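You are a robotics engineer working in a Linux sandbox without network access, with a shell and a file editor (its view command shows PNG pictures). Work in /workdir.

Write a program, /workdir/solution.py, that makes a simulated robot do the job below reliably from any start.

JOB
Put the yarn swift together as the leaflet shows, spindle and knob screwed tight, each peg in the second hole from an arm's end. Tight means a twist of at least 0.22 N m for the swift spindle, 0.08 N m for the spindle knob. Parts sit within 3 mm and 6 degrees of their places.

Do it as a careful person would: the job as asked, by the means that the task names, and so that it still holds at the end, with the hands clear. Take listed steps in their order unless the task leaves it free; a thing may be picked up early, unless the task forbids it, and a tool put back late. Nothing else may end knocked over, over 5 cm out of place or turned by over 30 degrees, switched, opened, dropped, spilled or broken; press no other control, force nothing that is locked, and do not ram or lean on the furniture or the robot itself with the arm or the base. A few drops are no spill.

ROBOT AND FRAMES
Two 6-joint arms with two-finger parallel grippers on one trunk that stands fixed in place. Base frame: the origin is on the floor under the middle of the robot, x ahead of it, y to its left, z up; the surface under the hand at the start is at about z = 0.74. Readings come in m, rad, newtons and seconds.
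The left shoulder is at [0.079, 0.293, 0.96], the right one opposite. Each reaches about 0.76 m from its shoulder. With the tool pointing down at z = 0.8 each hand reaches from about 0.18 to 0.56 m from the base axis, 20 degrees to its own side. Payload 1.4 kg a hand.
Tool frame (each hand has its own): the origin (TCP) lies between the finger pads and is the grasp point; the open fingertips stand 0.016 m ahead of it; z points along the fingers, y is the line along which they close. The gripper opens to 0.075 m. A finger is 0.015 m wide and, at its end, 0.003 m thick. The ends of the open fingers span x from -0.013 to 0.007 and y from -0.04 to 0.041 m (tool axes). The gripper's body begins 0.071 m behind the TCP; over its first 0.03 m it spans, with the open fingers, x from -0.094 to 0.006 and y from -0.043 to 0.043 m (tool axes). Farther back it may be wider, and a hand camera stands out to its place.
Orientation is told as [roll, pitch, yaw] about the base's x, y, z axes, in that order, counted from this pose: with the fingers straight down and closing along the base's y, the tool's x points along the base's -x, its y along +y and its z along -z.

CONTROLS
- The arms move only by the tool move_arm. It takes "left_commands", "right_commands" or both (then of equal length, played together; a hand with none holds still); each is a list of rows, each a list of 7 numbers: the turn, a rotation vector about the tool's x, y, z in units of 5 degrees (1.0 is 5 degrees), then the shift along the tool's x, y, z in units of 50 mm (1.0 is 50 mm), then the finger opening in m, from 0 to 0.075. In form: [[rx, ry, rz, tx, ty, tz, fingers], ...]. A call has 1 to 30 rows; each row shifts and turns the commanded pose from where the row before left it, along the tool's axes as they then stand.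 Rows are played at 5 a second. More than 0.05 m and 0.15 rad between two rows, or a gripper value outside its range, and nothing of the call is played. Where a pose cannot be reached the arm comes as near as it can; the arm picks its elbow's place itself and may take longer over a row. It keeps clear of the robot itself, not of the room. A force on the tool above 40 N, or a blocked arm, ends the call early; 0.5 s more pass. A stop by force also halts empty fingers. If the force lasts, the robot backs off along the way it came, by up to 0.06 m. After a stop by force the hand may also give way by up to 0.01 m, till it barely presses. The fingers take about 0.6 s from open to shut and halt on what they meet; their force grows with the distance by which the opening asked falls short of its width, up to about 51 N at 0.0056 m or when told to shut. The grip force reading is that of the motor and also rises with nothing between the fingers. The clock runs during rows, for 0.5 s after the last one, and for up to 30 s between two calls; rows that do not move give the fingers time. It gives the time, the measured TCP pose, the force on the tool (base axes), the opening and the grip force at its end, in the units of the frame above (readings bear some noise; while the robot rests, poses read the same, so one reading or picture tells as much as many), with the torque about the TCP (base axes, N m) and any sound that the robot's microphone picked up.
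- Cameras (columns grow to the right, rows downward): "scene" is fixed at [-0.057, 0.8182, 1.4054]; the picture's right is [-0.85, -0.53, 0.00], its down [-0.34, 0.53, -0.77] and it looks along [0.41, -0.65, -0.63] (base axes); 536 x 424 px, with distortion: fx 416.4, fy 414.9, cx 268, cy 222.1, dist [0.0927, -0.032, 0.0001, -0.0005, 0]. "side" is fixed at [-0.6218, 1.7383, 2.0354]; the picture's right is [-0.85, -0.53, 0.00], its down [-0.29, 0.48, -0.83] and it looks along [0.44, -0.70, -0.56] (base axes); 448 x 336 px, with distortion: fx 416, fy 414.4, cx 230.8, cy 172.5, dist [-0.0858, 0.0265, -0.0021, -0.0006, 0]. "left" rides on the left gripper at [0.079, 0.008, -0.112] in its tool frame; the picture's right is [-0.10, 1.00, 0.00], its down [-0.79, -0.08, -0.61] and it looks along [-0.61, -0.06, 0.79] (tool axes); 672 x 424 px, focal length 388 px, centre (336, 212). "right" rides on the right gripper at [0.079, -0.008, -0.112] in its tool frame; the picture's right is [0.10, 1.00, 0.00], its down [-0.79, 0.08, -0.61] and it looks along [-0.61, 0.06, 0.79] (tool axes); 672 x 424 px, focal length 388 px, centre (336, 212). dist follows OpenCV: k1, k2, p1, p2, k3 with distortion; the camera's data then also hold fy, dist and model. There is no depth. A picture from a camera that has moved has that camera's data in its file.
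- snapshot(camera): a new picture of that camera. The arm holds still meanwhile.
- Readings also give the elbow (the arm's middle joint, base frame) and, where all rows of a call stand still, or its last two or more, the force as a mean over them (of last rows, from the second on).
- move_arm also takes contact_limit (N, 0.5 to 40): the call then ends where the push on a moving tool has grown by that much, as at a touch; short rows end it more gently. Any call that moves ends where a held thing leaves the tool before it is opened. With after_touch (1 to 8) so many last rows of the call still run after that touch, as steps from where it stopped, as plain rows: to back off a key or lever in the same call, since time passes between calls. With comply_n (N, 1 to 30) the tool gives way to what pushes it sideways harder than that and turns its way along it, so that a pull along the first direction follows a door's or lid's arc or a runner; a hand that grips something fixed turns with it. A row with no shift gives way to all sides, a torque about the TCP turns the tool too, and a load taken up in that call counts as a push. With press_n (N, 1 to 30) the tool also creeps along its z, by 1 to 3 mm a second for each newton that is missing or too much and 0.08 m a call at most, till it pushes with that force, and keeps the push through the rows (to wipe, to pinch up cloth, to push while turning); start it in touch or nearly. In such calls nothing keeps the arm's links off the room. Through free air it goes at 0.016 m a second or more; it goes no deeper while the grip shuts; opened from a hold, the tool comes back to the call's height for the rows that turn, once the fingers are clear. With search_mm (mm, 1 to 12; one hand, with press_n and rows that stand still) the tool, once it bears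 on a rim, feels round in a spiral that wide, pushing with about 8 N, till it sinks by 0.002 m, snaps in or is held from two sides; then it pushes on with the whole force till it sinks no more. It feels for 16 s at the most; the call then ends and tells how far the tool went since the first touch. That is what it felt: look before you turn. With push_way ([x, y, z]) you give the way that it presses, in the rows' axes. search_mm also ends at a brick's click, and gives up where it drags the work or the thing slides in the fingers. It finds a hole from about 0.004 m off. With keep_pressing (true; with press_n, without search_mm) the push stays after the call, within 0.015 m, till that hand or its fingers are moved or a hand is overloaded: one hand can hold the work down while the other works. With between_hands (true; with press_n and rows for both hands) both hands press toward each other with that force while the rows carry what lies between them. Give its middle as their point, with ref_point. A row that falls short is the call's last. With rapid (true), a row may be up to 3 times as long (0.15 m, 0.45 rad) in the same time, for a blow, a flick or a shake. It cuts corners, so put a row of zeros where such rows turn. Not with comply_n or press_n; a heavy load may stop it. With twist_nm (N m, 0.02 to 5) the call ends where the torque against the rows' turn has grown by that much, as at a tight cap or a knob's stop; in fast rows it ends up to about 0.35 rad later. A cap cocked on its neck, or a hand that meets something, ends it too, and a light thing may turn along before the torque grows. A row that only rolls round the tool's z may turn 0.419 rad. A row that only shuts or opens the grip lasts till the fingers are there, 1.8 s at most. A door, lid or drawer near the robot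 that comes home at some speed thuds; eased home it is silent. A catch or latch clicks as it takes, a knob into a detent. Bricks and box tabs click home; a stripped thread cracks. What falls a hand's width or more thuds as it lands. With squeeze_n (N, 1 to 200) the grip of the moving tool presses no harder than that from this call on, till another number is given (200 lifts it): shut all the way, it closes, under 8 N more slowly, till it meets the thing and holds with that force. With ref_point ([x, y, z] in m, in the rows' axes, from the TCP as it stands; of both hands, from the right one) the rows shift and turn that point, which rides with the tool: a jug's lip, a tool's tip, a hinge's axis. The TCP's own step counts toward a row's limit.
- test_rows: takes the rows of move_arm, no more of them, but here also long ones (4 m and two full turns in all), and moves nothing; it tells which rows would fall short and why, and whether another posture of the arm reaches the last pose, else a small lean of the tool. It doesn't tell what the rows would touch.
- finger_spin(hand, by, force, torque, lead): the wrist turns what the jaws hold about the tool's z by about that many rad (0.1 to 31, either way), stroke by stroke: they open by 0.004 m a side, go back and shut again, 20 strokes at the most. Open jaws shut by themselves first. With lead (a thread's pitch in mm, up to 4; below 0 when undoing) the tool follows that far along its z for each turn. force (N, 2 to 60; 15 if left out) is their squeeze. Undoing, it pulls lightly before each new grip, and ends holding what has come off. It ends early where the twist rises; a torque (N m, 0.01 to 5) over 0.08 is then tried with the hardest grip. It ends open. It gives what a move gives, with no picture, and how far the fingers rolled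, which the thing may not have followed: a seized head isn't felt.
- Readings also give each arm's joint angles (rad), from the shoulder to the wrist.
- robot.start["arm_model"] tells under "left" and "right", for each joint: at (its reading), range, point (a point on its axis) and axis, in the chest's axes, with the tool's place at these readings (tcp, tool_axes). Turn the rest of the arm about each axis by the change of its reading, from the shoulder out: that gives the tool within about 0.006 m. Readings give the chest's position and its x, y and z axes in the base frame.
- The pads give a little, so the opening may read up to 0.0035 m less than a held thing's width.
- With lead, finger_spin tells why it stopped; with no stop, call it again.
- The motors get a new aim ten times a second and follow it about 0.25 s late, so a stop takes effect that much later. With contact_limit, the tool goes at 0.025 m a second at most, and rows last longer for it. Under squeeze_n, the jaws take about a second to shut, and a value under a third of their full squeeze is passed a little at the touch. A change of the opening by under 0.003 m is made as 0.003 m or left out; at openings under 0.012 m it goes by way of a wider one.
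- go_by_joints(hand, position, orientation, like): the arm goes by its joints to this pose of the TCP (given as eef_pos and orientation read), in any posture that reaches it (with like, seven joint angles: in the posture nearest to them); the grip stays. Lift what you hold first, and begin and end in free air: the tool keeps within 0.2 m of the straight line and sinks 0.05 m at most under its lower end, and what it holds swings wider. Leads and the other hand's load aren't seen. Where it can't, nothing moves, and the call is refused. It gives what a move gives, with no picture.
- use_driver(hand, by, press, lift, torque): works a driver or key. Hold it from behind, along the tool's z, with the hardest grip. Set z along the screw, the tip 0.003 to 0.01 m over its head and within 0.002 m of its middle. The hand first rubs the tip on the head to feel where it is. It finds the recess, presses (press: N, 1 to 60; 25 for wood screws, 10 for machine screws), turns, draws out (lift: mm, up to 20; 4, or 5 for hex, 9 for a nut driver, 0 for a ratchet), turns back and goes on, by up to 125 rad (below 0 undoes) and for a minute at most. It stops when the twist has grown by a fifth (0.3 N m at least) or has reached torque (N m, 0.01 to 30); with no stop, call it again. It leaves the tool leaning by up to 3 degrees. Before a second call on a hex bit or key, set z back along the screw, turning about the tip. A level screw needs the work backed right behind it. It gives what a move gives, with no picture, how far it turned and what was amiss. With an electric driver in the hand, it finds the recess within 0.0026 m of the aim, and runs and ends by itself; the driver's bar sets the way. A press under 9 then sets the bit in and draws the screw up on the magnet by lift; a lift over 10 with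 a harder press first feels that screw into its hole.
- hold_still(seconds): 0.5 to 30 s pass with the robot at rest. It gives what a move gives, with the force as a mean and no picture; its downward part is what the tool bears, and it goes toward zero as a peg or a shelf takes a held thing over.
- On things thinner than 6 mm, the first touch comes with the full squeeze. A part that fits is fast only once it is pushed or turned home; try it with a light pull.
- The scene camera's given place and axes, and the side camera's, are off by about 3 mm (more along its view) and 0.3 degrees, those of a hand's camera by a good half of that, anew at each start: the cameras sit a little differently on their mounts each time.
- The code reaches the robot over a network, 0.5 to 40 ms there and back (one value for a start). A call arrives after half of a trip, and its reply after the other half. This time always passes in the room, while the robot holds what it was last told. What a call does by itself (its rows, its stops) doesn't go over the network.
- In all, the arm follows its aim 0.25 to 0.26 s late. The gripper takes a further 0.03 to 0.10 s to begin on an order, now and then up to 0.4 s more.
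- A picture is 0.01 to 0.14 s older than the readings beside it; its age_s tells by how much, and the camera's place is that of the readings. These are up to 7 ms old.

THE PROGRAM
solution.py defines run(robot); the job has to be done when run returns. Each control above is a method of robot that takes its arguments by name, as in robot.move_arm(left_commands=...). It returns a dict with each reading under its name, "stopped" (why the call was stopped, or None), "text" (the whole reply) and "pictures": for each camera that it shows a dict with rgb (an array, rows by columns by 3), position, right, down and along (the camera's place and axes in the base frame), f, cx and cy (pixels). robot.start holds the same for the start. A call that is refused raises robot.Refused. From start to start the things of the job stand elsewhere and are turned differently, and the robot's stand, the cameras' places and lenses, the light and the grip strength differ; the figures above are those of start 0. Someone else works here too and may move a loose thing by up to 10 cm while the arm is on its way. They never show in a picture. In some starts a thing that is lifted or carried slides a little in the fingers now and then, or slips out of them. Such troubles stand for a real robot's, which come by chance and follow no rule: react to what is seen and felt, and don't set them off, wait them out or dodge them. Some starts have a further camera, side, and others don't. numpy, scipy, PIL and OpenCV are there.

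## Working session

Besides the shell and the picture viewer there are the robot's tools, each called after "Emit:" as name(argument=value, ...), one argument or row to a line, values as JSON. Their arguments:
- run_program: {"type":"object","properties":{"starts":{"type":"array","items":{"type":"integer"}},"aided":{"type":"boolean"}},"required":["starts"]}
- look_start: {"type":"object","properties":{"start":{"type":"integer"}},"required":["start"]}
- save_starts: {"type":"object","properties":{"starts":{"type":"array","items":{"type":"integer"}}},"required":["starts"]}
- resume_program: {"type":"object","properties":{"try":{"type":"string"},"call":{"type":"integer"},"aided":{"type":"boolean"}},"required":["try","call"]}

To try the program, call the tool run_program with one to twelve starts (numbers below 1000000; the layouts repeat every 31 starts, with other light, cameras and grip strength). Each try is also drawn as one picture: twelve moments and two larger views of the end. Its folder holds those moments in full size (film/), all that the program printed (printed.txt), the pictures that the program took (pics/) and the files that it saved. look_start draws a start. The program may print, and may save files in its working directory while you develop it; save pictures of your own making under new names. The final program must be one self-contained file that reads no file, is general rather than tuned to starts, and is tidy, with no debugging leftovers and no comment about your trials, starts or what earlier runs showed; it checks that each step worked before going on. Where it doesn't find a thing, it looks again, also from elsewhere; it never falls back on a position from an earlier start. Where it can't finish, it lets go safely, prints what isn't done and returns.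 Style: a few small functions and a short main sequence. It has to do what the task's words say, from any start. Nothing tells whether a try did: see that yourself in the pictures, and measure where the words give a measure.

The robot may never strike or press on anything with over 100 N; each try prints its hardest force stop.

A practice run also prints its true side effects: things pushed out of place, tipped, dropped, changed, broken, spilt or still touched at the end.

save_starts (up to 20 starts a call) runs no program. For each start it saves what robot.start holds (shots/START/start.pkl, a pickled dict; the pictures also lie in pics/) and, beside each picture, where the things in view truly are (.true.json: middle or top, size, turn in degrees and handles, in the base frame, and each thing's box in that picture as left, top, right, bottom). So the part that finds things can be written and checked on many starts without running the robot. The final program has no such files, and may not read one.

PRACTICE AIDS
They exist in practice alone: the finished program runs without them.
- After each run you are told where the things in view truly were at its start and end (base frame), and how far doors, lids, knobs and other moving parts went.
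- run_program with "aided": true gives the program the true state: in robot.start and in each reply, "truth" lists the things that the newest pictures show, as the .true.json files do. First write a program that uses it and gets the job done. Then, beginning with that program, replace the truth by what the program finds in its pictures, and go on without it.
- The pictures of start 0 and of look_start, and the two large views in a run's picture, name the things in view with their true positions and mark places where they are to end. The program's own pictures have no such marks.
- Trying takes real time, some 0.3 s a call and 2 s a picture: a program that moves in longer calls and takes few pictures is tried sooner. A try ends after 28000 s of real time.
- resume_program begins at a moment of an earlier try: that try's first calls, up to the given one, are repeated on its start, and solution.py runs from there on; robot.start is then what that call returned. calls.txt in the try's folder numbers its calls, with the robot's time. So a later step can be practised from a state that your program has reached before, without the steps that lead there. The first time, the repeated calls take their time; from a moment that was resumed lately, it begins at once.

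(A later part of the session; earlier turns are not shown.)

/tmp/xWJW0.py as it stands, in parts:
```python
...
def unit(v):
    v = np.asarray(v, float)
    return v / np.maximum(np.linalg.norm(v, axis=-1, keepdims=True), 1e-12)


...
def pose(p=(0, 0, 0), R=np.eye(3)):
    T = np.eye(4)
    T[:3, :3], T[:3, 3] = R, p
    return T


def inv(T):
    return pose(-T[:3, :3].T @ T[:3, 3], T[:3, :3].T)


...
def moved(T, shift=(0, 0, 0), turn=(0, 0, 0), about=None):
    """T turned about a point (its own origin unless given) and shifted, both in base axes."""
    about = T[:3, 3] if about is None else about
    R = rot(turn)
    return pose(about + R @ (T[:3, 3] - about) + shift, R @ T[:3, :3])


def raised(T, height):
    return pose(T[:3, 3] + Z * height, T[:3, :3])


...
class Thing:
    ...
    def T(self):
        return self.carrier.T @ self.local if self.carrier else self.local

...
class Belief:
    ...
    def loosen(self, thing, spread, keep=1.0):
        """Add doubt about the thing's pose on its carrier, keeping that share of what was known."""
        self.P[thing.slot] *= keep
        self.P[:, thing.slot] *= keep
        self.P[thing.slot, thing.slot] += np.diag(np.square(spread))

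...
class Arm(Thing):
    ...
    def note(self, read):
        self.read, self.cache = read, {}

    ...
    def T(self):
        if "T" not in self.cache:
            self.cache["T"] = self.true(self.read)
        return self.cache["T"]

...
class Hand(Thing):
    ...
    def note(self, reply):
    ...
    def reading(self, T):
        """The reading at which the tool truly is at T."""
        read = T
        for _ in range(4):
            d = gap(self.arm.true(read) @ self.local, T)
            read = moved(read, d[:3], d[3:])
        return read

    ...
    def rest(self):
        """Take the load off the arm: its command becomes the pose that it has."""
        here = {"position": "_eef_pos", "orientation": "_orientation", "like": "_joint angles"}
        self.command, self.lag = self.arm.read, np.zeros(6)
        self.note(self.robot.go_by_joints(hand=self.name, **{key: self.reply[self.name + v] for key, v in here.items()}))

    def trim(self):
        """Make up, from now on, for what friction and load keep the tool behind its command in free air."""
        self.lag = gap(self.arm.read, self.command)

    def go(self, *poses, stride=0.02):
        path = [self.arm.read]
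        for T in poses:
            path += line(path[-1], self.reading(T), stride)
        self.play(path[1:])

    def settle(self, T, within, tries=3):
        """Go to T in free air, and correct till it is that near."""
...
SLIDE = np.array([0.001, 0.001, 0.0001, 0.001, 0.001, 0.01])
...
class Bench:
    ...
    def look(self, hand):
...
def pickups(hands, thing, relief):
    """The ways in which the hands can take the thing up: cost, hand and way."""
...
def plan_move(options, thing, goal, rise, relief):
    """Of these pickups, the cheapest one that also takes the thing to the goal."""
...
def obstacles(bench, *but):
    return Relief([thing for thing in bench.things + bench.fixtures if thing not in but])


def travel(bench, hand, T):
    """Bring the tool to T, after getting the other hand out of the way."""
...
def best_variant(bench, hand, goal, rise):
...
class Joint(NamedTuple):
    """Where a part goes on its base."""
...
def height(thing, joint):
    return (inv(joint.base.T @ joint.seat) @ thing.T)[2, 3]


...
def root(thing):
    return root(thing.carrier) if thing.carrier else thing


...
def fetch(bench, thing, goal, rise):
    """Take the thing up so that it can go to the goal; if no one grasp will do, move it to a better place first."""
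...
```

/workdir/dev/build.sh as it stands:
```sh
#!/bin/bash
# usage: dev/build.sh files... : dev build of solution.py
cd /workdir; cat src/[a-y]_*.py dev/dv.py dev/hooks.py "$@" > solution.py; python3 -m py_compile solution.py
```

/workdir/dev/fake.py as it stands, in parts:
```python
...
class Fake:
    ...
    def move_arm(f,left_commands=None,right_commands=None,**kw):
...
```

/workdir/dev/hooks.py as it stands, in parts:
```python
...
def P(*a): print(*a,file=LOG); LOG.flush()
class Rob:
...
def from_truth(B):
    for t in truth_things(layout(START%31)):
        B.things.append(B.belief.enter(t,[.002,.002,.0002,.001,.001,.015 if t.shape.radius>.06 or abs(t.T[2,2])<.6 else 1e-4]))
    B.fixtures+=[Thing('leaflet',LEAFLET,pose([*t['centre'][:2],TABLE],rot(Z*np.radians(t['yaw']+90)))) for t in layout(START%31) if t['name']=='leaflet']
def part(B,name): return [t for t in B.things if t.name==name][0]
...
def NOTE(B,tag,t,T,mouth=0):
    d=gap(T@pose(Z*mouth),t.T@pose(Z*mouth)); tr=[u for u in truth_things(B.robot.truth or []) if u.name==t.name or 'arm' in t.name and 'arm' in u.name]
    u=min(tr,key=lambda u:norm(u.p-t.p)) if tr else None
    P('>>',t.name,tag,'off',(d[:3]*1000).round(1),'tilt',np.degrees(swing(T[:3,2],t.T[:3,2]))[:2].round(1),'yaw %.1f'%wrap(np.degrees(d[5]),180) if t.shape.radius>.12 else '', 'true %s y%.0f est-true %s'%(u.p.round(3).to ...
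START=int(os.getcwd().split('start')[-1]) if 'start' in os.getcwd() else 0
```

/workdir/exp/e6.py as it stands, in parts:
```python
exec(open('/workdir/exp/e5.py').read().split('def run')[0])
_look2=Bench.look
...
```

```bash
cd /workdir; cat dev/dv.py dev/hooks.py dev/fake.py dev/fakes.sh dev/lg.sh dev/sm.sh dev/show.sh dev/x.sh dev/ed.py
```

```text
# development helpers (exec'd after the sources)
import pickle,sys,time,json,io,os,glob
sys.path.insert(0,'/workdir/dev')
from mont import mont
np.set_printoptions(suppress=True,linewidth=200,precision=2)
NAMES={'lower swift foot':'lower foot','upper swift foot':'upper foot','bearing ring':'ring','yarn peg':'peg','swift spindle':'spindle','spindle knob':'knob','peg block':'block'}
def shape_of(n):
    return {'lower foot':LOWER_FOOT,'upper foot':UPPER_FOOT,'ring':RING,'lower arm':LOWER_ARM,'upper arm':UPPER_ARM,'peg':PEG,'spindle':SPINDLE,'knob':KNOB,'block':BLOCK}.get(n)
def truth_things(truth):
    out=[]
    for t in truth:
        n=t['name']
        if 'size' not in t or n=='leaflet': continue
        n=NAMES.get(n) or ('upper arm' if t['tilt']>90 else 'lower arm')
        R=rot(Z*np.radians(t['yaw']))
        if n=='spindle' and t['tilt']>20: R=R@rot(Y*np.radians(t['tilt']))
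        out.append(Thing(n,shape_of(n),pose(t['centre'],R)))
    return out
def draw(view,things,scale=2,gamma=1.0,spacing=4.0,only=None):
    im=(255*(np.clip(view.rgb,0,255)[:,:,::-1]/255)**gamma).astype(np.uint8)
    im=cv2.resize(im,None,fx=scale,fy=scale,interpolation=cv2.INTER_CUBIC)
    for t in only or things:
        if not len(t.shape.edges): continue
        rows,nr,ol=view.edges(t,[o for o in things if o is not t],spacing)
        if not len(rows): continue
        px=view.project(apply(t.T,rows[:,:3])); off,w=view.probe(px,nr,ol,rows[:,12]==HOLE,4)
        for u,o,k in zip(px,off,w):
            c=(0,255,0) if abs(o)<1.5 and k>.25 else (0,0,255)
            q=(u+0.5)*scale-0.5
            cv2.circle(im,(int(round(q[0]*8)),int(round(q[1]*8))),8 if scale>1.5 else 5,c,-1,cv2.LINE_AA,3)
    return im
def Tof(read,side):
    return pose(read[side+'_eef_pos'],Rotation.from_euler('xyz',read[side+'_orientation']).as_matrix()@DOWN)
def fmt(d): return '%s mm %s deg'%((np.asarray(d[:3])*1000).round(1),np.degrees(d[3:]).round(1))
class _P(pickle.Pickler):
    def persistent_id(s,o):
        if hasattr(o,'_is_robot'): return 'robot'
        if isinstance(o,Shape) and len(o.edges)==0 and len(o.hulls)==8: return ('gripper',round(o.hulls[4][1][:,1].max()*-2000))
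        if isinstance(o,(type,Shape,Thing)):
            for k,v in globals().items():
                if v is o and (k.isupper() or isinstance(o,type) and o.__module__==Shape.__module__): return k
def dumps(o):
    f=io.BytesIO(); _P(f).dump(o); return f.getvalue()
def loads(b,robot=None):
    u=pickle.Unpickler(io.BytesIO(b)); u.persistent_load=lambda k: robot if k=='robot' else gripper(k[1]) if isinstance(k,tuple) else globals()[k]; return u.load()
def load_looks(run):
    L=[];f=open(glob.glob('/workdir/runs/%s*'%run)[0]+'/looks.pkl','rb')
    while True:
        try: L.append(pickle.load(f))
        except EOFError: return L
def scene_of(l):
    v=View(dict(l['pic'],rgb=cv2.imdecode(l['pic']['png'],1)),Thing('c',local=l['cam']))
    return v,[Thing(n,shape_of(n),T) for n,T in l['things'] if shape_of(n)]+[Thing('h',gripper(round(o*500)*2),T) for T,o in l['hands']]
# development hooks: logging, checkpoints
LOG=open('log.txt','w')
exec(open('/workdir/dev/lay.py').read())
def P(*a): print(*a,file=LOG); LOG.flush()
class Rob:
    _is_robot=True
    def __init__(s,r,n=0): s.r=r; s.start=r.start; s.n=n; s.Refused=r.Refused; s.truth=r.start.get('truth'); s.npic=0; s.t=r.start.get('time_s',0)
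    def __getattr__(s,name):
        f=getattr(s.r,name)
        def g(**kw):
            try: o=f(**kw)
            except s.Refused as e:
                P('   REFUSED',name,e); raise
            if name!='test_rows': s.n+=1
            s.truth=o.get('truth',s.truth); s.t=o.get('time_s',s.t)
            if name=='snapshot': s.last_pic=o['pictures'][kw['camera']]; s.npic+=1; return o
            side=kw.get('hand') or ('left' if 'left_commands' in kw or 'right_commands' not in kw else 'right')
            opt={k:(round(v,3) if isinstance(v,float) else v) for k,v in kw.items() if 'commands' not in k and k!='hand'}
            extra=[l for l in o['text'].split('\n') if not l.startswith(('time_s','left_e','right_e','left_o','right_o','left_c','right_c','left_f','right_f','left_g','right_g','left_j','right_j','chest','left joints','right joints','truth'))]
            if side+'_eef_pos' in o:
                P('   #%d %.1fs'%(s.n,s.t),side[0],name if name!='move_arm' else '%dr'%len(kw[side+'_commands']),opt or '',o[side+'_eef_pos'],'F',o[side+'_contact_force'],'M',o[side+'_ft_torque'],'g %.4f %.0f'%(o[side+'_opening'],o[side+'_gripper_force']),' | '.join(extra)[:400])
            else: P('   ',name,o['text'][:400])
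            return o
        return g
LOOKS=[]
_sight=Bench.sight
def sight(self,view,thing,others):
    T0=inv(view.camera.T)@thing.T; r=_sight(self,view,thing,others)
    d=gap(view.camera.T@T0,thing.T)
    self.note=getattr(self,'note',[])+['%s%s'%(thing.name.replace('lower ','L').replace('upper ','U'),('(%.0f,%.0f,%.0f|%.1f)'%(*d[:3]*1000,np.degrees(norm(d[3:]))) if norm(d[:3])>.001 or norm(d[3:])>.01 else '') if r else {False:'!',None:'.'}[r])]
    return r
Bench.sight=sight
_look=Bench.look
def look(self,hand,*a,**k):
    self.note=[]; state=dumps(self); r=_look(self,hand,*a,**k)
    P(' look %d'%len(LOOKS),hand.name,' '.join(self.note))
    pic=self.robot.last_pic; cam=getattr(hand,'camera',hand)
    LOOKS.append(dict(state=state,n=self.robot.n,pic=dict(pic,rgb=None,png=cv2.imencode('.png',np.asarray(pic['rgb'],np.uint8))[1]),cam=cam.T,things=[(t.name,t.T) for t in self.things],hands=[(h.T,h.opening) for h in self.hands],truth=self.robot.truth,side=hand.name))
    with open('looks.pkl','ab') as f: pickle.dump(LOOKS[-1],f); LOOKS[-1]=None
    return r
Bench.look=look
def checkpoint(B,name,**extra):
    P('== checkpoint',name,'call',B.robot.n)
    open('cp_%s.pkl'%name,'wb').write(dumps((B,B.robot.n,extra)))
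def restore(robot,path):
    r=Rob(robot); B,r.n,extra=loads(open(path,'rb').read(),r); return B
def from_truth(B):
    for t in truth_things(layout(START%31)):
        B.things.append(B.belief.enter(t,[.002,.002,.0002,.001,.001,.015 if t.shape.radius>.06 or abs(t.T[2,2])<.6 else 1e-4]))
    B.fixtures+=[Thing('leaflet',LEAFLET,pose([*t['centre'][:2],TABLE],rot(Z*np.radians(t['yaw']+90)))) for t in layout(START%31) if t['name']=='leaflet']
def part(B,name): return [t for t in B.things if t.name==name][0]
def versus(B,*names):
    for u in truth_things(B.robot.truth or []):
        c=[t for t in B.things if t.name==u.name or 'arm' in t.name and 'arm' in u.name]
        if c and (not names or u.name in names):
            t=min(c,key=lambda t:norm(t.p-u.p)); P('    truth',u.name,u.p.round(3).tolist(),'y%.0f est y%.0f'%(np.degrees(heading(u.T[:3,0])),np.degrees(heading(t.T[:3,0]))),'est-true',((t.p-u.p)*1000).round(1))
def NOTE(B,tag,t,T,mouth=0):
    d=gap(T@pose(Z*mouth),t.T@pose(Z*mouth)); tr=[u for u in truth_things(B.robot.truth or []) if u.name==t.name or 'arm' in t.name and 'arm' in u.name]
    u=min(tr,key=lambda u:norm(u.p-t.p)) if tr else None
    P('>>',t.name,tag,'off',(d[:3]*1000).round(1),'tilt',np.degrees(swing(T[:3,2],t.T[:3,2]))[:2].round(1),'yaw %.1f'%wrap(np.degrees(d[5]),180) if t.shape.radius>.12 else '', 'true %s y%.0f est-true %s'%(u.p.round(3).tolist(),np.degrees(heading(u.T[:3,0])),((t.p-u.p)*1000).round(1)) if u else '')
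START=int(os.getcwd().split('start')[-1]) if 'start' in os.getcwd() else 0
# a kinematic stand-in: perfect motion, no pictures; for catching errors in the planning code
import sys,os,pickle,numpy as np,importlib.util,time
s=int(sys.argv[1]); d='/tmp/fake_start%d'%s; os.makedirs(d,exist_ok=True); os.chdir(d)
ns={'__name__':'sol'}; import types; m=types.ModuleType('sol'); sys.modules['sol']=m; exec(open('/workdir/solution.py').read(),m.__dict__)
globals().update({k:v for k,v in m.__dict__.items() if not k.startswith('__')})
class Fake:
    Refused=RuntimeError
    def __init__(f):
        f.start=pickle.load(open('/workdir/shots/%d/start.pkl'%(s%31),'rb')); f.T={k:Tof(f.start,k) for k in('left','right')}; f.o={k:.075 for k in f.T}; f.t=0; f.B=None
    def reply(f):
        r=dict(stopped=None,text='',time_s=f.t)
        for k,T in f.T.items():
            r.update({k+'_eef_pos':T[:3,3].round(4).tolist(),k+'_orientation':Rotation.from_matrix(T[:3,:3]@DOWN.T).as_euler('xyz').tolist(),k+'_contact_force':[0,0,0],k+'_ft_torque':[0,0,0],k+'_opening':f.o[k],k+'_gripper_force':0,k+'_joint angles':[0]*7})
        return r
    def move_arm(f,left_commands=None,right_commands=None,**kw):
        for k,rows in(('left',left_commands),('right',right_commands)):
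            for r in rows or []:
                assert norm(r[3:6])<=1.0001 and norm(np.radians(np.array(r[:3])*5))<=.1501 or kw.get('rapid') or norm(r[:2])+norm(r[3:6])<1e-9,r
                f.T[k]=f.T[k]@pose(np.array(r[3:6])*.05,rot(np.radians(np.array(r[:3])*5)))
                q=inverse(1 if k=='left' else -1,f.T[k])
                if slack(q)<0: P('UNREACHABLE',q)
                if r[6]>0: f.o[k]=r[6]
                elif f.o[k]>0 and not f.hand(k).held: f.o[k]=sys._getframe(4).f_locals.get('width',.03)
        f.t+=.5+.2*len(left_commands or right_commands); return f.reply()
    def hand(f,k): return f.B.hands[k=='right']
    def go_by_joints(f,**kw): f.t+=.9; return f.reply()
    def finger_spin(f,**kw): f.t+=20; return f.reply()
F=Fake()
def look(B,hand,*a,**k): F.B=B; return {t:True for t in B.things}
m.Bench.look=look; m.Bench.sight=lambda *a:True
t=time.time(); m.run(F); print(s,'robot %.0f s, cpu %.0f s'%(F.t,time.time()-t))
#!/bin/bash
cd /workdir; printf '%s\n' "$@" | OMP_NUM_THREADS=1 OPENBLAS_NUM_THREADS=1 xargs -P2 -I{} sh -c 'python3 dev/fake.py {} > /tmp/fake{}.out 2>&1'
for s in "$@"; do tail -4 /tmp/fake$s.out; grep "${PAT:-PLAN\|TROUB\|site\|UNRE}" /tmp/fake_start$s/log.txt; done
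#!/bin/bash
# usage: dev/lg.sh [run prefix] : prints a run's log
cd /workdir; d=$(ls -d runs/${1}*/ | tail -1); echo $d; sed 's/left_mean force[^|]*| right_mean force: [^]]*]//; s/the force on the tool changed by as much as was asked; the commanded pose now lies on the row.s line, as far along as the tool got/TOUCH/; s/, /,/g' $d/log.txt | cut -c1-${2:-300}
#!/bin/bash
# usage: dev/sm.sh RUN [pattern] : short log
cd /workdir; for d in runs/${1}*/; do echo "## $d"; awk '/^ look/{l=$2} /^   #/{n=$1} /^>>|TROUB|PLAN|TRUTH|GIVE/{print "L" l, n, $0}' $d/log.txt | sed 's/  */ /g; s/\[ /[/g; s/ \]/]/g' | grep "${2:-.}" | cut -c1-${3:-150}; done
#!/bin/bash
# usage: dev/show.sh RUN "i j k" [scale] [cols] [crop l t r b (upright picture)] : overlays of looks -> m.png ; RAW=1 for no overlay
cd /workdir; dev/x.sh "$@" <<'F'
L=[];f=open(glob.glob('runs/%s*'%sys.argv[1])[0]+'/looks.pkl','rb')
while True:
    try: L.append(pickle.load(f))
    except EOFError: break
sc=float(sys.argv[3]) if len(sys.argv)>3 else 1; ims=[]
for i in map(int,sys.argv[2].split()):
    l=L[i]; v=View(dict(l['pic'],rgb=cv2.imdecode(l['pic']['png'],1)),Thing('c',local=l['cam']))
    th=[Thing(n,shape_of(n),T) for n,T in l['things'] if shape_of(n)]+[Thing('h',gripper(round(o*500)*2),T) for T,o in l['hands']]
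    v0=v.rgb
    if os.environ.get('RAW'): v.rgb=cv2.imdecode(l['pic']['png'],1) if 'dist' not in l['pic'] else v.rgb; th=[]
    im=draw(v,th,sc,float(os.environ.get('GAMMA',0.85)))
    if l['side'] in('left','right'): im=im[::-1,::-1]
    if len(sys.argv)>5: a,b,c,d=[int(int(x)*sc) for x in sys.argv[5:9]]; im=im[b:d,a:c]
    im=np.ascontiguousarray(im); cv2.putText(im,'%d #%d'%(i,l['n']),(3,16),0,0.55,(0,255,255),1); ims.append(im)
mont(ims,'m.png',int(sys.argv[4]) if len(sys.argv)>4 else 2)
F
#!/bin/bash
# usage: dev/x.sh <<'E' ... E : runs a snippet after all sources + helpers
cd /workdir; f=$(mktemp /tmp/xXXXX.py); cat src/[a-y]_*.py dev/dv.py - > $f; OMP_NUM_THREADS=1 OPENBLAS_NUM_THREADS=1 python3 $f "$@"
def sub(f,a,b,n=1):
    f=f if '/' in f else [g for g in __import__('glob').glob('/workdir/src/%s_*.py'%f)][0]
    s=open(f).read(); assert s.count(a)>=1,(f,a); open(f,'w').write(s.replace(a,b) if n==0 else s.replace(a,b,n))
def between(f,a,b,new):
    f=f if '/' in f else [g for g in __import__('glob').glob('/workdir/src/%s_*.py'%f)][0]
    s=open(f).read(); i=s.index(a); j=s.index(b,i) if b else len(s); open(f,'w').write(s[:i]+new+s[j:])
```

View /workdir/start0/pics/000_scene.png

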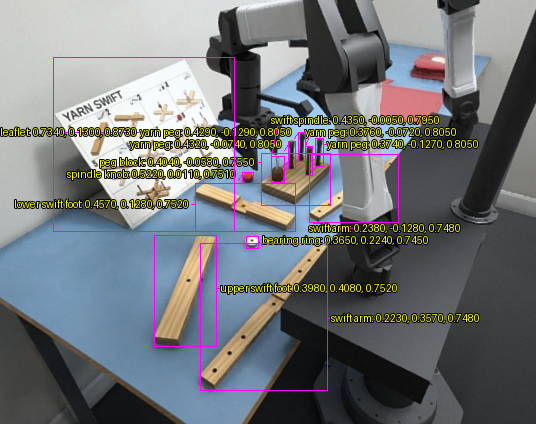

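```bash
cd /workdir; cat > exp/e8.py <<'E'
exec(open('/workdir/exp/e6.py').read().split('def run')[0].replace("exec(open('/workdir/exp/e5.py').read().split('","#").replace("#\n","\n")) if False else None
E
sed -n '2,/^def attempt/p' exp/e6.py | sed '$d' > exp/reput.py
cat > exp/e8.py <<'E'
exec(open('/workdir/exp/reput.py').read())
def feel(hand,press,width):
    way=unit(hand.arm.read[:3,:3].T@(hand.reading(raised(hand.T,-.01))[:3,3]-hand.arm.read[:3,3]))
    hand.note(hand.robot.move_arm(**{hand.name+'_commands':[[0,0,0,0,0,0,hand.grip]]*2},press_n=press,search_mm=width,push_way=[float(v) for v in way]))
    hand.rest()
def bed(B,hand,joint):
    thing,base=hand.held,joint.base
    seat=inv(base.T)@best_variant(B,hand,base.T@joint.seat,joint.entry+0.02)
    side=(base.T@seat@inv(thing.local))[:3,1]; fwd=np.cross(side,Z)
    def at(u,v,h): return moved(base.T@seat,(side*u+fwd*v)/1000+Z*(joint.entry+h/1000))@inv(thing.local)
    travel(B,hand,at(-25*(not joint.male),0,18))
    for u,v,press in ((0,0,5),(1.5,0,3),(0,-1.5,8),(-2,2,5)):
        B.look(hand); hand.trim(); hand.go(at(u,v,5)); B.look(hand); hand.settle(at(u,v,2),0.001,tries=2)
        NOTE(B,'hover',thing,at(0,0,0)@thing.local,joint.mouth)
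        feel(hand,press,4); B.belief.loosen(root(base),SLIDE/2); B.look(hand)
        NOTE(B,'felt',thing,at(0,0,0)@thing.local,joint.mouth)
        hand.go(raised(hand.T,joint.entry-height(thing,joint)+.012),stride=.01)
        if not joint.male: hand.go(at(-25,0,18))
def run(robot):
    B=Bench(Rob(robot)); from_truth(B); L,R=B.hands
    B.look(L); B.look(R)
    sp,ring,la,ua=[part(B,n) for n in ('spindle','ring','lower arm','upper arm')]
    if START%31 in (0,8,15,17):
        j=Joint(sp,pose(Z*.0117),0.0383,-0.005); t=ring
    else:
        c=[]
        for t in [t for t in B.things if t.name=='peg']:
            rel=obstacles(B,t); op=pickups(B.hands,t,rel)
            for a in (la,ua):
                for x in (-.14,.14):
                    j=Joint(a,pose([x,0,.043]),0.014,-0.049,True); c.append((plan_move(op,t,a.T@j.seat,.03,rel)[0],j,t))
        _,j,t=min(c,key=lambda c:c[0])
    for k in range(3):
        try:
            hand=fetch(B,t,j.base.T@j.seat,j.entry+.02); bed(B,hand,j); return
        except Trouble as e:
            P('TROUBLE',e)
            if any(h.held for h in B.hands): return
E
dev/build.sh exp/e8.py; dev/fakes.sh 0 8 15 17 1 2 3 7 9 10
```

```text
0 robot 36 s, cpu 2 s
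PLAN ring 1.2 left [0.79 0.45 0.   0.03 0.  ]
8 robot 38 s, cpu 2 s
PLAN ring 1.9 right [1.05 0.6  0.   0.03 0.  ]
15 robot 36 s, cpu 1 s
PLAN ring 1.7 right [1.31 0.6  0.   0.03 0.  ]
17 robot 33 s, cpu 2 s
PLAN ring 1.3 left [0.   0.45 0.   0.03 0.  ]
1 robot 29 s, cpu 1 s
PLAN peg 0.5 right [0.52 0.75 0.   0.01 0.  ]
2 robot 31 s, cpu 2 s
PLAN peg 0.7 left [4.97 0.75 0.   0.01 0.  ]
3 robot 36 s, cpu 2 s
PLAN peg 0.6 right [5.5  0.75 0.   0.01 0.  ]
7 robot 33 s, cpu 2 s
PLAN peg 0.5 right [1.05 0.75 0.   0.01 0.  ]
9 robot 31 s, cpu 2 s
PLAN peg 0.5 right [1.31 0.75 0.   0.01 0.  ]
10 robot 34 s, cpu 2 s
PLAN peg 0.6 right [1.05 0.75 0.   0.01 0.  ]
```

Emit:
run_program(
  starts=[0,8,15,17,1,2,3,7],
  aided=true,
)

```text
start 0: the program ran to its end; ended at 114 s after 55 calls; force stops 0; side effects: swift ring is still touched; picture: runs/015_start0/film.png
truly, at the start (base frame, m): lower swift foot middle [0.457, 0.128, 0.752], turned -178.0 degrees; upper swift foot middle [0.398, 0.408, 0.752], turned 114.0 degrees; bearing ring middle [0.365, 0.224, 0.745], turned 70.0 degrees; swift arm middle [0.223, 0.357, 0.748], turned 88.0 degrees; swift arm middle [0.238, -0.128, 0.748], turned -103.0 degrees; yarn peg middle [0.376, -0.072, 0.805], turned -92.0 degrees; yarn peg middle [0.432, -0.074, 0.805], turned -92.0 degrees; yarn peg middle [0.374, -0.127, 0.805], turned -92.0 degrees; yarn peg middle [0.429, -0.129, 0.805], turned -92.0 degrees; swift spindle middle [0.435, -0.005, 0.795], turned -92.0 degrees; spindle knob middle [0.522, 0.011, 0.751], turned -37.0 degrees; peg block middle [0.404, -0.058, 0.755], turned -92.0 degrees; leaflet middle [0.734, 0.13, 0.873], turned -90.0 degrees
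truly, at the end (base frame, m): lower swift foot middle [0.457, 0.128, 0.752], turned -178.0 degrees; upper swift foot middle [0.398, 0.408, 0.752], turned 114.0 degrees; bearing ring middle [0.417, -0.021, 0.863], turned -29.0 degrees; swift arm middle [0.223, 0.357, 0.748], turned 88.0 degrees; swift arm middle [0.238, -0.128, 0.748], turned -103.0 degrees; yarn peg middle [0.375, -0.071, 0.805], turned -91.0 degrees; yarn peg middle [0.431, -0.071, 0.805], turned -91.0 degrees; yarn peg middle [0.374, -0.126, 0.805], turned -90.0 degrees; yarn peg middle [0.43, -0.126, 0.805], turned -91.0 degrees; swift spindle middle [0.432, -0.002, 0.795], turned -84.0 degrees; spindle knob middle [0.522, 0.011, 0.751], turned -37.0 degrees; peg block middle [0.403, -0.056, 0.755], turned -90.0 degrees; red t-shirt middle [0.395, -0.72, 0.742], its own corners (two of the hem, then the upper outer ends) [[0.177, -0.587, 0.742], [0.204, -0.887, 0.743], [0.516, -0.94, 0.743], [0.475, -0.481, 0.743]], the middle of its top edge [0.574, -0.704, 0.742], 100% lying open; leaflet middle [0.734, 0.13, 0.873], turned -90.0 degrees

start 8: the program ran to its end; ended at 125 s after 52 calls; force stops 0; side effects: swift ring is still touched; picture: runs/015_start8/film.png
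truly, at the start (base frame, m): lower swift foot middle [0.512, 0.233, 0.752], turned -94.0 degrees; upper swift foot middle [0.335, 0.402, 0.752], turned -83.0 degrees; bearing ring middle [0.348, 0.219, 0.745], turned 173.0 degrees; swift arm middle [0.203, 0.201, 0.748], turned 88.0 degrees; swift arm middle [0.307, -0.054, 0.748], turned -102.0 degrees; yarn peg middle [0.47, -0.195, 0.805], turned -87.0 degrees; yarn peg middle [0.525, -0.192, 0.805], turned -87.0 degrees; yarn peg middle [0.472, -0.25, 0.805], turned -87.0 degrees; yarn peg middle [0.528, -0.247, 0.805], turned -87.0 degrees; swift spindle middle [0.522, -0.122, 0.795], turned -87.0 degrees; spindle knob middle [0.445, -0.035, 0.751], turned -26.0 degrees; red t-shirt middle [0.395, -0.719, 0.742], its own corners (two of the hem, then the upper outer ends) [[0.178, -0.587, 0.742], [0.204, -0.887, 0.743], [0.516, -0.94, 0.743], [0.476, -0.481, 0.743]], the middle of its top edge [0.575, -0.704, 0.742], 100% lying open; peg block middle [0.497, -0.179, 0.755], turned -87.0 degrees
truly, at the end (base frame, m): lower swift foot middle [0.512, 0.233, 0.752], turned -94.0 degrees; upper swift foot middle [0.335, 0.402, 0.752], turned -83.0 degrees; bearing ring middle [0.544, -0.128, 0.862], turned -177.0 degrees; swift arm middle [0.203, 0.201, 0.748], turned 88.0 degrees; swift arm middle [0.307, -0.054, 0.748], turned -102.0 degrees; yarn peg middle [0.47, -0.195, 0.805], turned -87.0 degrees; yarn peg middle [0.526, -0.192, 0.805], turned -87.0 degrees; yarn peg middle [0.472, -0.25, 0.805], turned -87.0 degrees; yarn peg middle [0.528, -0.247, 0.805], turned -87.0 degrees; swift spindle middle [0.523, -0.122, 0.795], turned -79.0 degrees; spindle knob middle [0.445, -0.035, 0.751], turned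 -26.0 degrees; peg block middle [0.497, -0.178, 0.755], turned -87.0 degrees; leaflet middle [0.712, 0.104, 0.873], turned -87.0 degrees

start 15: the program ran to its end; ended at 107 s after 51 calls; force stops 0; side effects: swift ring is still touched; picture: runs/015_start15/film.png
truly, at the start (base frame, m): lower swift foot middle [0.465, 0.299, 0.752], turned 7.0 degrees; upper swift foot middle [0.467, 0.553, 0.752], turned 91.0 degrees; bearing ring middle [0.416, 0.149, 0.745], turned 109.0 degrees; swift arm middle [0.324, 0.544, 0.748], turned 115.0 degrees; swift arm middle [0.332, 0.035, 0.748], turned -92.0 degrees; yarn peg middle [0.46, -0.044, 0.805], turned -97.0 degrees; yarn peg middle [0.515, -0.051, 0.805], turned -97.0 degrees; yarn peg middle [0.453, -0.099, 0.805], turned -97.0 degrees; yarn peg middle [0.508, -0.106, 0.805], turned -97.0 degrees; swift spindle middle [0.524, 0.018, 0.795], turned -97.0 degrees; spindle knob middle [0.576, 0.153, 0.751], turned 23.0 degrees; red t-shirt middle [0.445, -0.57, 0.742], its own corners (two of the hem, then the upper outer ends) [[0.227, -0.437, 0.742], [0.254, -0.737, 0.743], [0.566, -0.79, 0.743], [0.525, -0.331, 0.743]], the middle of its top edge [0.624, -0.554, 0.742], 100% lying open; peg block middle [0.489, -0.033, 0.755], turned -97.0 degrees; leaflet middle [0.773, 0.36, 0.873], turned -92.0 degrees
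truly, at the end (base frame, m): lower swift foot middle [0.465, 0.299, 0.752], turned 7.0 degrees; upper swift foot middle [0.467, 0.553, 0.752], turned 91.0 degrees; bearing ring middle [0.52, -0.004, 0.866], turned 59.0 degrees; swift arm middle [0.324, 0.544, 0.748], turned 115.0 degrees; swift arm middle [0.332, 0.035, 0.748], turned -92.0 degrees; yarn peg middle [0.461, -0.043, 0.805], turned -98.0 degrees; yarn peg middle [0.516, -0.051, 0.805], turned -98.0 degrees; yarn peg middle [0.453, -0.098, 0.805], turned -98.0 degrees; yarn peg middle [0.508, -0.106, 0.805], turned -98.0 degrees; swift spindle middle [0.525, 0.018, 0.795], turned -93.0 degrees; spindle knob middle [0.576, 0.153, 0.751], turned 23.0 degrees; peg block middle [0.491, -0.033, 0.755], turned -98.0 degrees; red t-shirt middle [0.445, -0.57, 0.742], its own corners (two of the hem, then the upper outer ends) [[0.227, -0.437, 0.742], [0.254, -0.737, 0.743], [0.566, -0.79, 0.743], [0.525, -0.331, 0.743]], the middle of its top edge [0.624, -0.554, 0.742], 100% lying open; leaflet middle [0.773, 0.36, 0.873], turned -92.0 degrees

start 17: the program ran to its end; ended at 96 s after 51 calls; force stops 0; side effects: swift ring is still touched; picture: runs/015_start17/film.png
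truly, at the start (base frame, m): lower swift foot middle [0.332, 0.231, 0.752], turned -1.0 degrees; upper swift foot middle [0.481, 0.509, 0.752], turned 179.0 degrees; bearing ring middle [0.566, 0.32, 0.745], turned 154.0 degrees; swift arm middle [0.225, 0.497, 0.748], turned -99.0 degrees; swift arm middle [0.241, -0.016, 0.748], turned -76.0 degrees; yarn peg middle [0.383, -0.028, 0.805], turned -117.0 degrees; yarn peg middle [0.433, -0.054, 0.805], turned -117.0 degrees; yarn peg middle [0.358, -0.077, 0.805], turned -117.0 degrees; yarn peg middle [0.408, -0.103, 0.805], turned -117.0 degrees; swift spindle middle [0.465, 0.009, 0.795], turned -117.0 degrees; spindle knob middle [0.554, 0.142, 0.751], turned -9.0 degrees; red t-shirt middle [0.395, -0.619, 0.742], its own corners (two of the hem, then the upper outer ends) [[0.178, -0.487, 0.742], [0.204, -0.787, 0.743], [0.516, -0.84, 0.743], [0.476, -0.381, 0.743]], the middle of its top edge [0.574, -0.604, 0.742], 100% lying open; peg block middle [0.415, -0.027, 0.755], turned -117.0 degrees; leaflet middle [0.734, 0.23, 0.873], turned -90.0 degrees
truly, at the end (base frame, m): lower swift foot middle [0.332, 0.231, 0.752], turned -1.0 degrees; upper swift foot middle [0.481, 0.509, 0.752], turned 179.0 degrees; bearing ring middle [0.452, -0.011, 0.856], turned 170.0 degrees; swift arm middle [0.225, 0.497, 0.748], turned -99.0 degrees; swift arm middle [0.241, -0.016, 0.748], turned -76.0 degrees; yarn peg middle [0.386, -0.028, 0.805], turned -119.0 degrees; yarn peg middle [0.435, -0.055, 0.805], turned -119.0 degrees; yarn peg middle [0.359, -0.077, 0.805], turned -119.0 degrees; yarn peg middle [0.408, -0.103, 0.805], turned -119.0 degrees; swift spindle middle [0.468, 0.006, 0.795], turned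 -113.0 degrees; spindle knob middle [0.554, 0.142, 0.751], turned -9.0 degrees; peg block middle [0.417, -0.029, 0.755], turned -119.0 degrees; red t-shirt middle [0.395, -0.619, 0.742], its own corners (two of the hem, then the upper outer ends) [[0.178, -0.487, 0.742], [0.204, -0.787, 0.743], [0.516, -0.84, 0.743], [0.476, -0.381, 0.743]], the middle of its top edge [0.574, -0.604, 0.742], 100% lying open; leaflet middle [0.734, 0.23, 0.873], turned -90.0 degrees

start 1: the program ran to its end; ended at 113 s after 47 calls; force stops 0; side effects: swift peg3 is still touched; picture: runs/015_start1/film.png
truly, at the start (base frame, m): lower swift foot middle [0.4, 0.068, 0.752], turned -93.0 degrees; upper swift foot middle [0.505, 0.306, 0.752], turned -74.0 degrees; bearing ring middle [0.403, -0.183, 0.745], turned 141.0 degrees; swift arm middle [0.291, 0.282, 0.748], turned 104.0 degrees; swift arm middle [0.282, -0.192, 0.748], turned -83.0 degrees; yarn peg middle [0.541, -0.192, 0.805], turned -114.0 degrees; yarn peg middle [0.592, -0.214, 0.805], turned -114.0 degrees; yarn peg middle [0.519, -0.242, 0.805], turned -114.0 degrees; yarn peg middle [0.57, -0.265, 0.805], turned -114.0 degrees; swift spindle middle [0.556, 0.043, 0.757], turned 18.0 degrees; spindle knob middle [0.587, -0.043, 0.751], turned -170.0 degrees; red t-shirt middle [0.445, -0.77, 0.742], its own corners (two of the hem, then the upper outer ends) [[0.227, -0.637, 0.742], [0.254, -0.937, 0.743], [0.566, -0.99, 0.743], [0.525, -0.531, 0.743]], the middle of its top edge [0.624, -0.754, 0.742], 100% lying open
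truly, at the end (base frame, m): lower swift foot middle [0.402, 0.068, 0.752], turned -94.0 degrees; upper swift foot middle [0.505, 0.306, 0.752], turned -74.0 degrees; bearing ring middle [0.403, -0.183, 0.745], turned 141.0 degrees; swift arm middle [0.275, 0.291, 0.748], turned 117.0 degrees; swift arm middle [0.282, -0.192, 0.748], turned -83.0 degrees; yarn peg middle [0.54, -0.191, 0.805], turned -114.0 degrees; yarn peg middle [0.591, -0.214, 0.805], turned -114.0 degrees; yarn peg middle [0.338, 0.165, 0.814], turned -65.0 degrees; yarn peg middle [0.569, -0.264, 0.805], turned -114.0 degrees; swift spindle middle [0.556, 0.043, 0.757], turned 18.0 degrees; spindle knob middle [0.587, -0.043, 0.751], turned -170.0 degrees; peg block middle [0.572, -0.189, 0.755], turned -114.0 degrees; leaflet middle [0.78, 0.057, 0.873], turned -90.0 degrees

start 2: the program ran to its end; ended at 103 s after 48 calls; force stops 0; side effects: swift peg1 is still touched; picture: runs/015_start2/film.png
truly, at the start (base frame, m): lower swift foot middle [0.402, 0.175, 0.752], turned 2.0 degrees; upper swift foot middle [0.457, 0.398, 0.752], turned 44.0 degrees; bearing ring middle [0.65, -0.178, 0.745], turned -158.0 degrees; swift arm middle [0.217, 0.422, 0.748], turned -97.0 degrees; swift arm middle [0.219, -0.081, 0.748], turned -94.0 degrees; yarn peg middle [0.393, -0.133, 0.805], turned -120.0 degrees; yarn peg middle [0.441, -0.161, 0.805], turned -120.0 degrees; yarn peg middle [0.365, -0.18, 0.805], turned -120.0 degrees; yarn peg middle [0.413, -0.208, 0.805], turned -120.0 degrees; swift spindle middle [0.551, 0.083, 0.757], turned 163.0 degrees; spindle knob middle [0.442, 0.089, 0.751], turned -119.0 degrees; peg block middle [0.425, -0.134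, 0.755], turned -120.0 degrees
truly, at the end (base frame, m): lower swift foot middle [0.402, 0.175, 0.752], turned 2.0 degrees; upper swift foot middle [0.457, 0.398, 0.752], turned 44.0 degrees; bearing ring middle [0.65, -0.178, 0.745], turned -158.0 degrees; swift arm middle [0.217, 0.422, 0.748], turned -97.0 degrees; swift arm middle [0.221, -0.112, 0.748], turned -90.0 degrees; yarn peg middle [0.215, -0.252, 0.811], turned -143.0 degrees; yarn peg middle [0.445, -0.17, 0.805], turned -116.0 degrees; yarn peg middle [0.37, -0.195, 0.805], turned -117.0 degrees; yarn peg middle [0.42, -0.219, 0.805], turned -117.0 degrees; swift spindle middle [0.551, 0.083, 0.757], turned 163.0 degrees; spindle knob middle [0.442, 0.089, 0.751], turned -119.0 degrees; peg block middle [0.426, -0.145, 0.755], turned -116.0 degrees; red t-shirt middle [0.395, -0.67, 0.742], its own corners (two of the hem, then the upper outer ends) [[0.177, -0.537, 0.742], [0.204, -0.837, 0.743], [0.516, -0.89, 0.743], [0.475, -0.431, 0.743]], the middle of its top edge [0.574, -0.654, 0.742], 100% lying open

start 3: the program ran to its end; ended at 120 s after 47 calls; force stops 0; side effects: swift peg1 is still touched; picture: runs/015_start3/film.png
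truly, at the start (base frame, m): lower swift foot middle [0.455, 0.13, 0.752], turned 0.0 degrees; upper swift foot middle [0.491, 0.3, 0.752], turned -151.0 degrees; bearing ring middle [0.473, -0.021, 0.745], turned 69.0 degrees; swift arm middle [0.289, 0.375, 0.748], turned -85.0 degrees; swift arm middle [0.265, -0.064, 0.748], turned -91.0 degrees; yarn peg middle [0.439, -0.213, 0.805], turned -101.0 degrees; yarn peg middle [0.494, -0.224, 0.805], turned -101.0 degrees; yarn peg middle [0.428, -0.267, 0.805], turned -101.0 degrees; yarn peg middle [0.483, -0.278, 0.805], turned -101.0 degrees; swift spindle middle [0.611, 0.053, 0.757], turned 131.0 degrees; spindle knob middle [0.571, -0.054, 0.751], turned -144.0 degrees; peg block middle [0.469, -0.203, 0.755], turned -101.0 degrees
truly, at the end (base frame, m): lower swift foot middle [0.455, 0.13, 0.752], turned 0.0 degrees; upper swift foot middle [0.491, 0.3, 0.752], turned -151.0 degrees; bearing ring middle [0.473, -0.021, 0.745], turned 69.0 degrees; swift arm middle [0.276, 0.399, 0.748], turned -72.0 degrees; swift arm middle [0.265, -0.064, 0.748], turned -91.0 degrees; yarn peg middle [0.318, 0.263, 0.811], turned 14.0 degrees; yarn peg middle [0.493, -0.224, 0.805], turned -101.0 degrees; yarn peg middle [0.428, -0.267, 0.805], turned -101.0 degrees; yarn peg middle [0.483, -0.278, 0.805], turned -101.0 degrees; swift spindle middle [0.611, 0.053, 0.757], turned 131.0 degrees; spindle knob middle [0.571, -0.054, 0.751], turned -144.0 degrees

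start 7: the program ran to its end; ended at 122 s after 49 calls; force stops 0; side effects: swift peg3 is still touched; picture: runs/015_start7/film.png
truly, at the start (base frame, m): lower swift foot middle [0.386, 0.078, 0.752], turned -5.0 degrees; upper swift foot middle [0.471, 0.327, 0.752], turned 145.0 degrees; bearing ring middle [0.353, -0.047, 0.745], turned -10.0 degrees; swift arm middle [0.239, 0.34, 0.748], turned -82.0 degrees; swift arm middle [0.251, -0.18, 0.748], turned -98.0 degrees; yarn peg middle [0.443, -0.252, 0.805], turned -65.0 degrees; yarn peg middle [0.494, -0.228, 0.805], turned -65.0 degrees; yarn peg middle [0.467, -0.302, 0.805], turned -65.0 degrees; yarn peg middle [0.517, -0.278, 0.805], turned -65.0 degrees; swift spindle middle [0.498, -0.083, 0.757], turned -15.0 degrees; spindle knob middle [0.565, -0.011, 0.751], turned -7.0 degrees; red t-shirt middle [0.395, -0.77, 0.742], its own corners (two of the hem, then the upper outer ends) [[0.177, -0.637, 0.742], [0.204, -0.937, 0.743], [0.516, -0.99, 0.743], [0.475, -0.531, 0.743]], the middle of its top edge [0.574, -0.754, 0.742], 100% lying open; peg block middle [0.462, -0.227, 0.755], turned -65.0 degrees; leaflet middle [0.718, 0.019, 0.873], turned -88.0 degrees
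truly, at the end (base frame, m): lower swift foot middle [0.386, 0.078, 0.752], turned -5.0 degrees; upper swift foot middle [0.471, 0.327, 0.752], turned 145.0 degrees; bearing ring middle [0.353, -0.047, 0.745], turned -10.0 degrees; swift arm middle [0.243, 0.358, 0.748], turned -77.0 degrees; swift arm middle [0.251, -0.18, 0.748], turned -98.0 degrees; yarn peg middle [0.443, -0.251, 0.805], turned -65.0 degrees; yarn peg middle [0.494, -0.227, 0.805], turned -65.0 degrees; yarn peg middle [0.273, 0.217, 0.81], turned -29.0 degrees; yarn peg middle [0.517, -0.277, 0.805], turned -65.0 degrees; swift spindle middle [0.498, -0.083, 0.757], turned -15.0 degrees; spindle knob middle [0.565, -0.011, 0.751], turned -7.0 degrees
```

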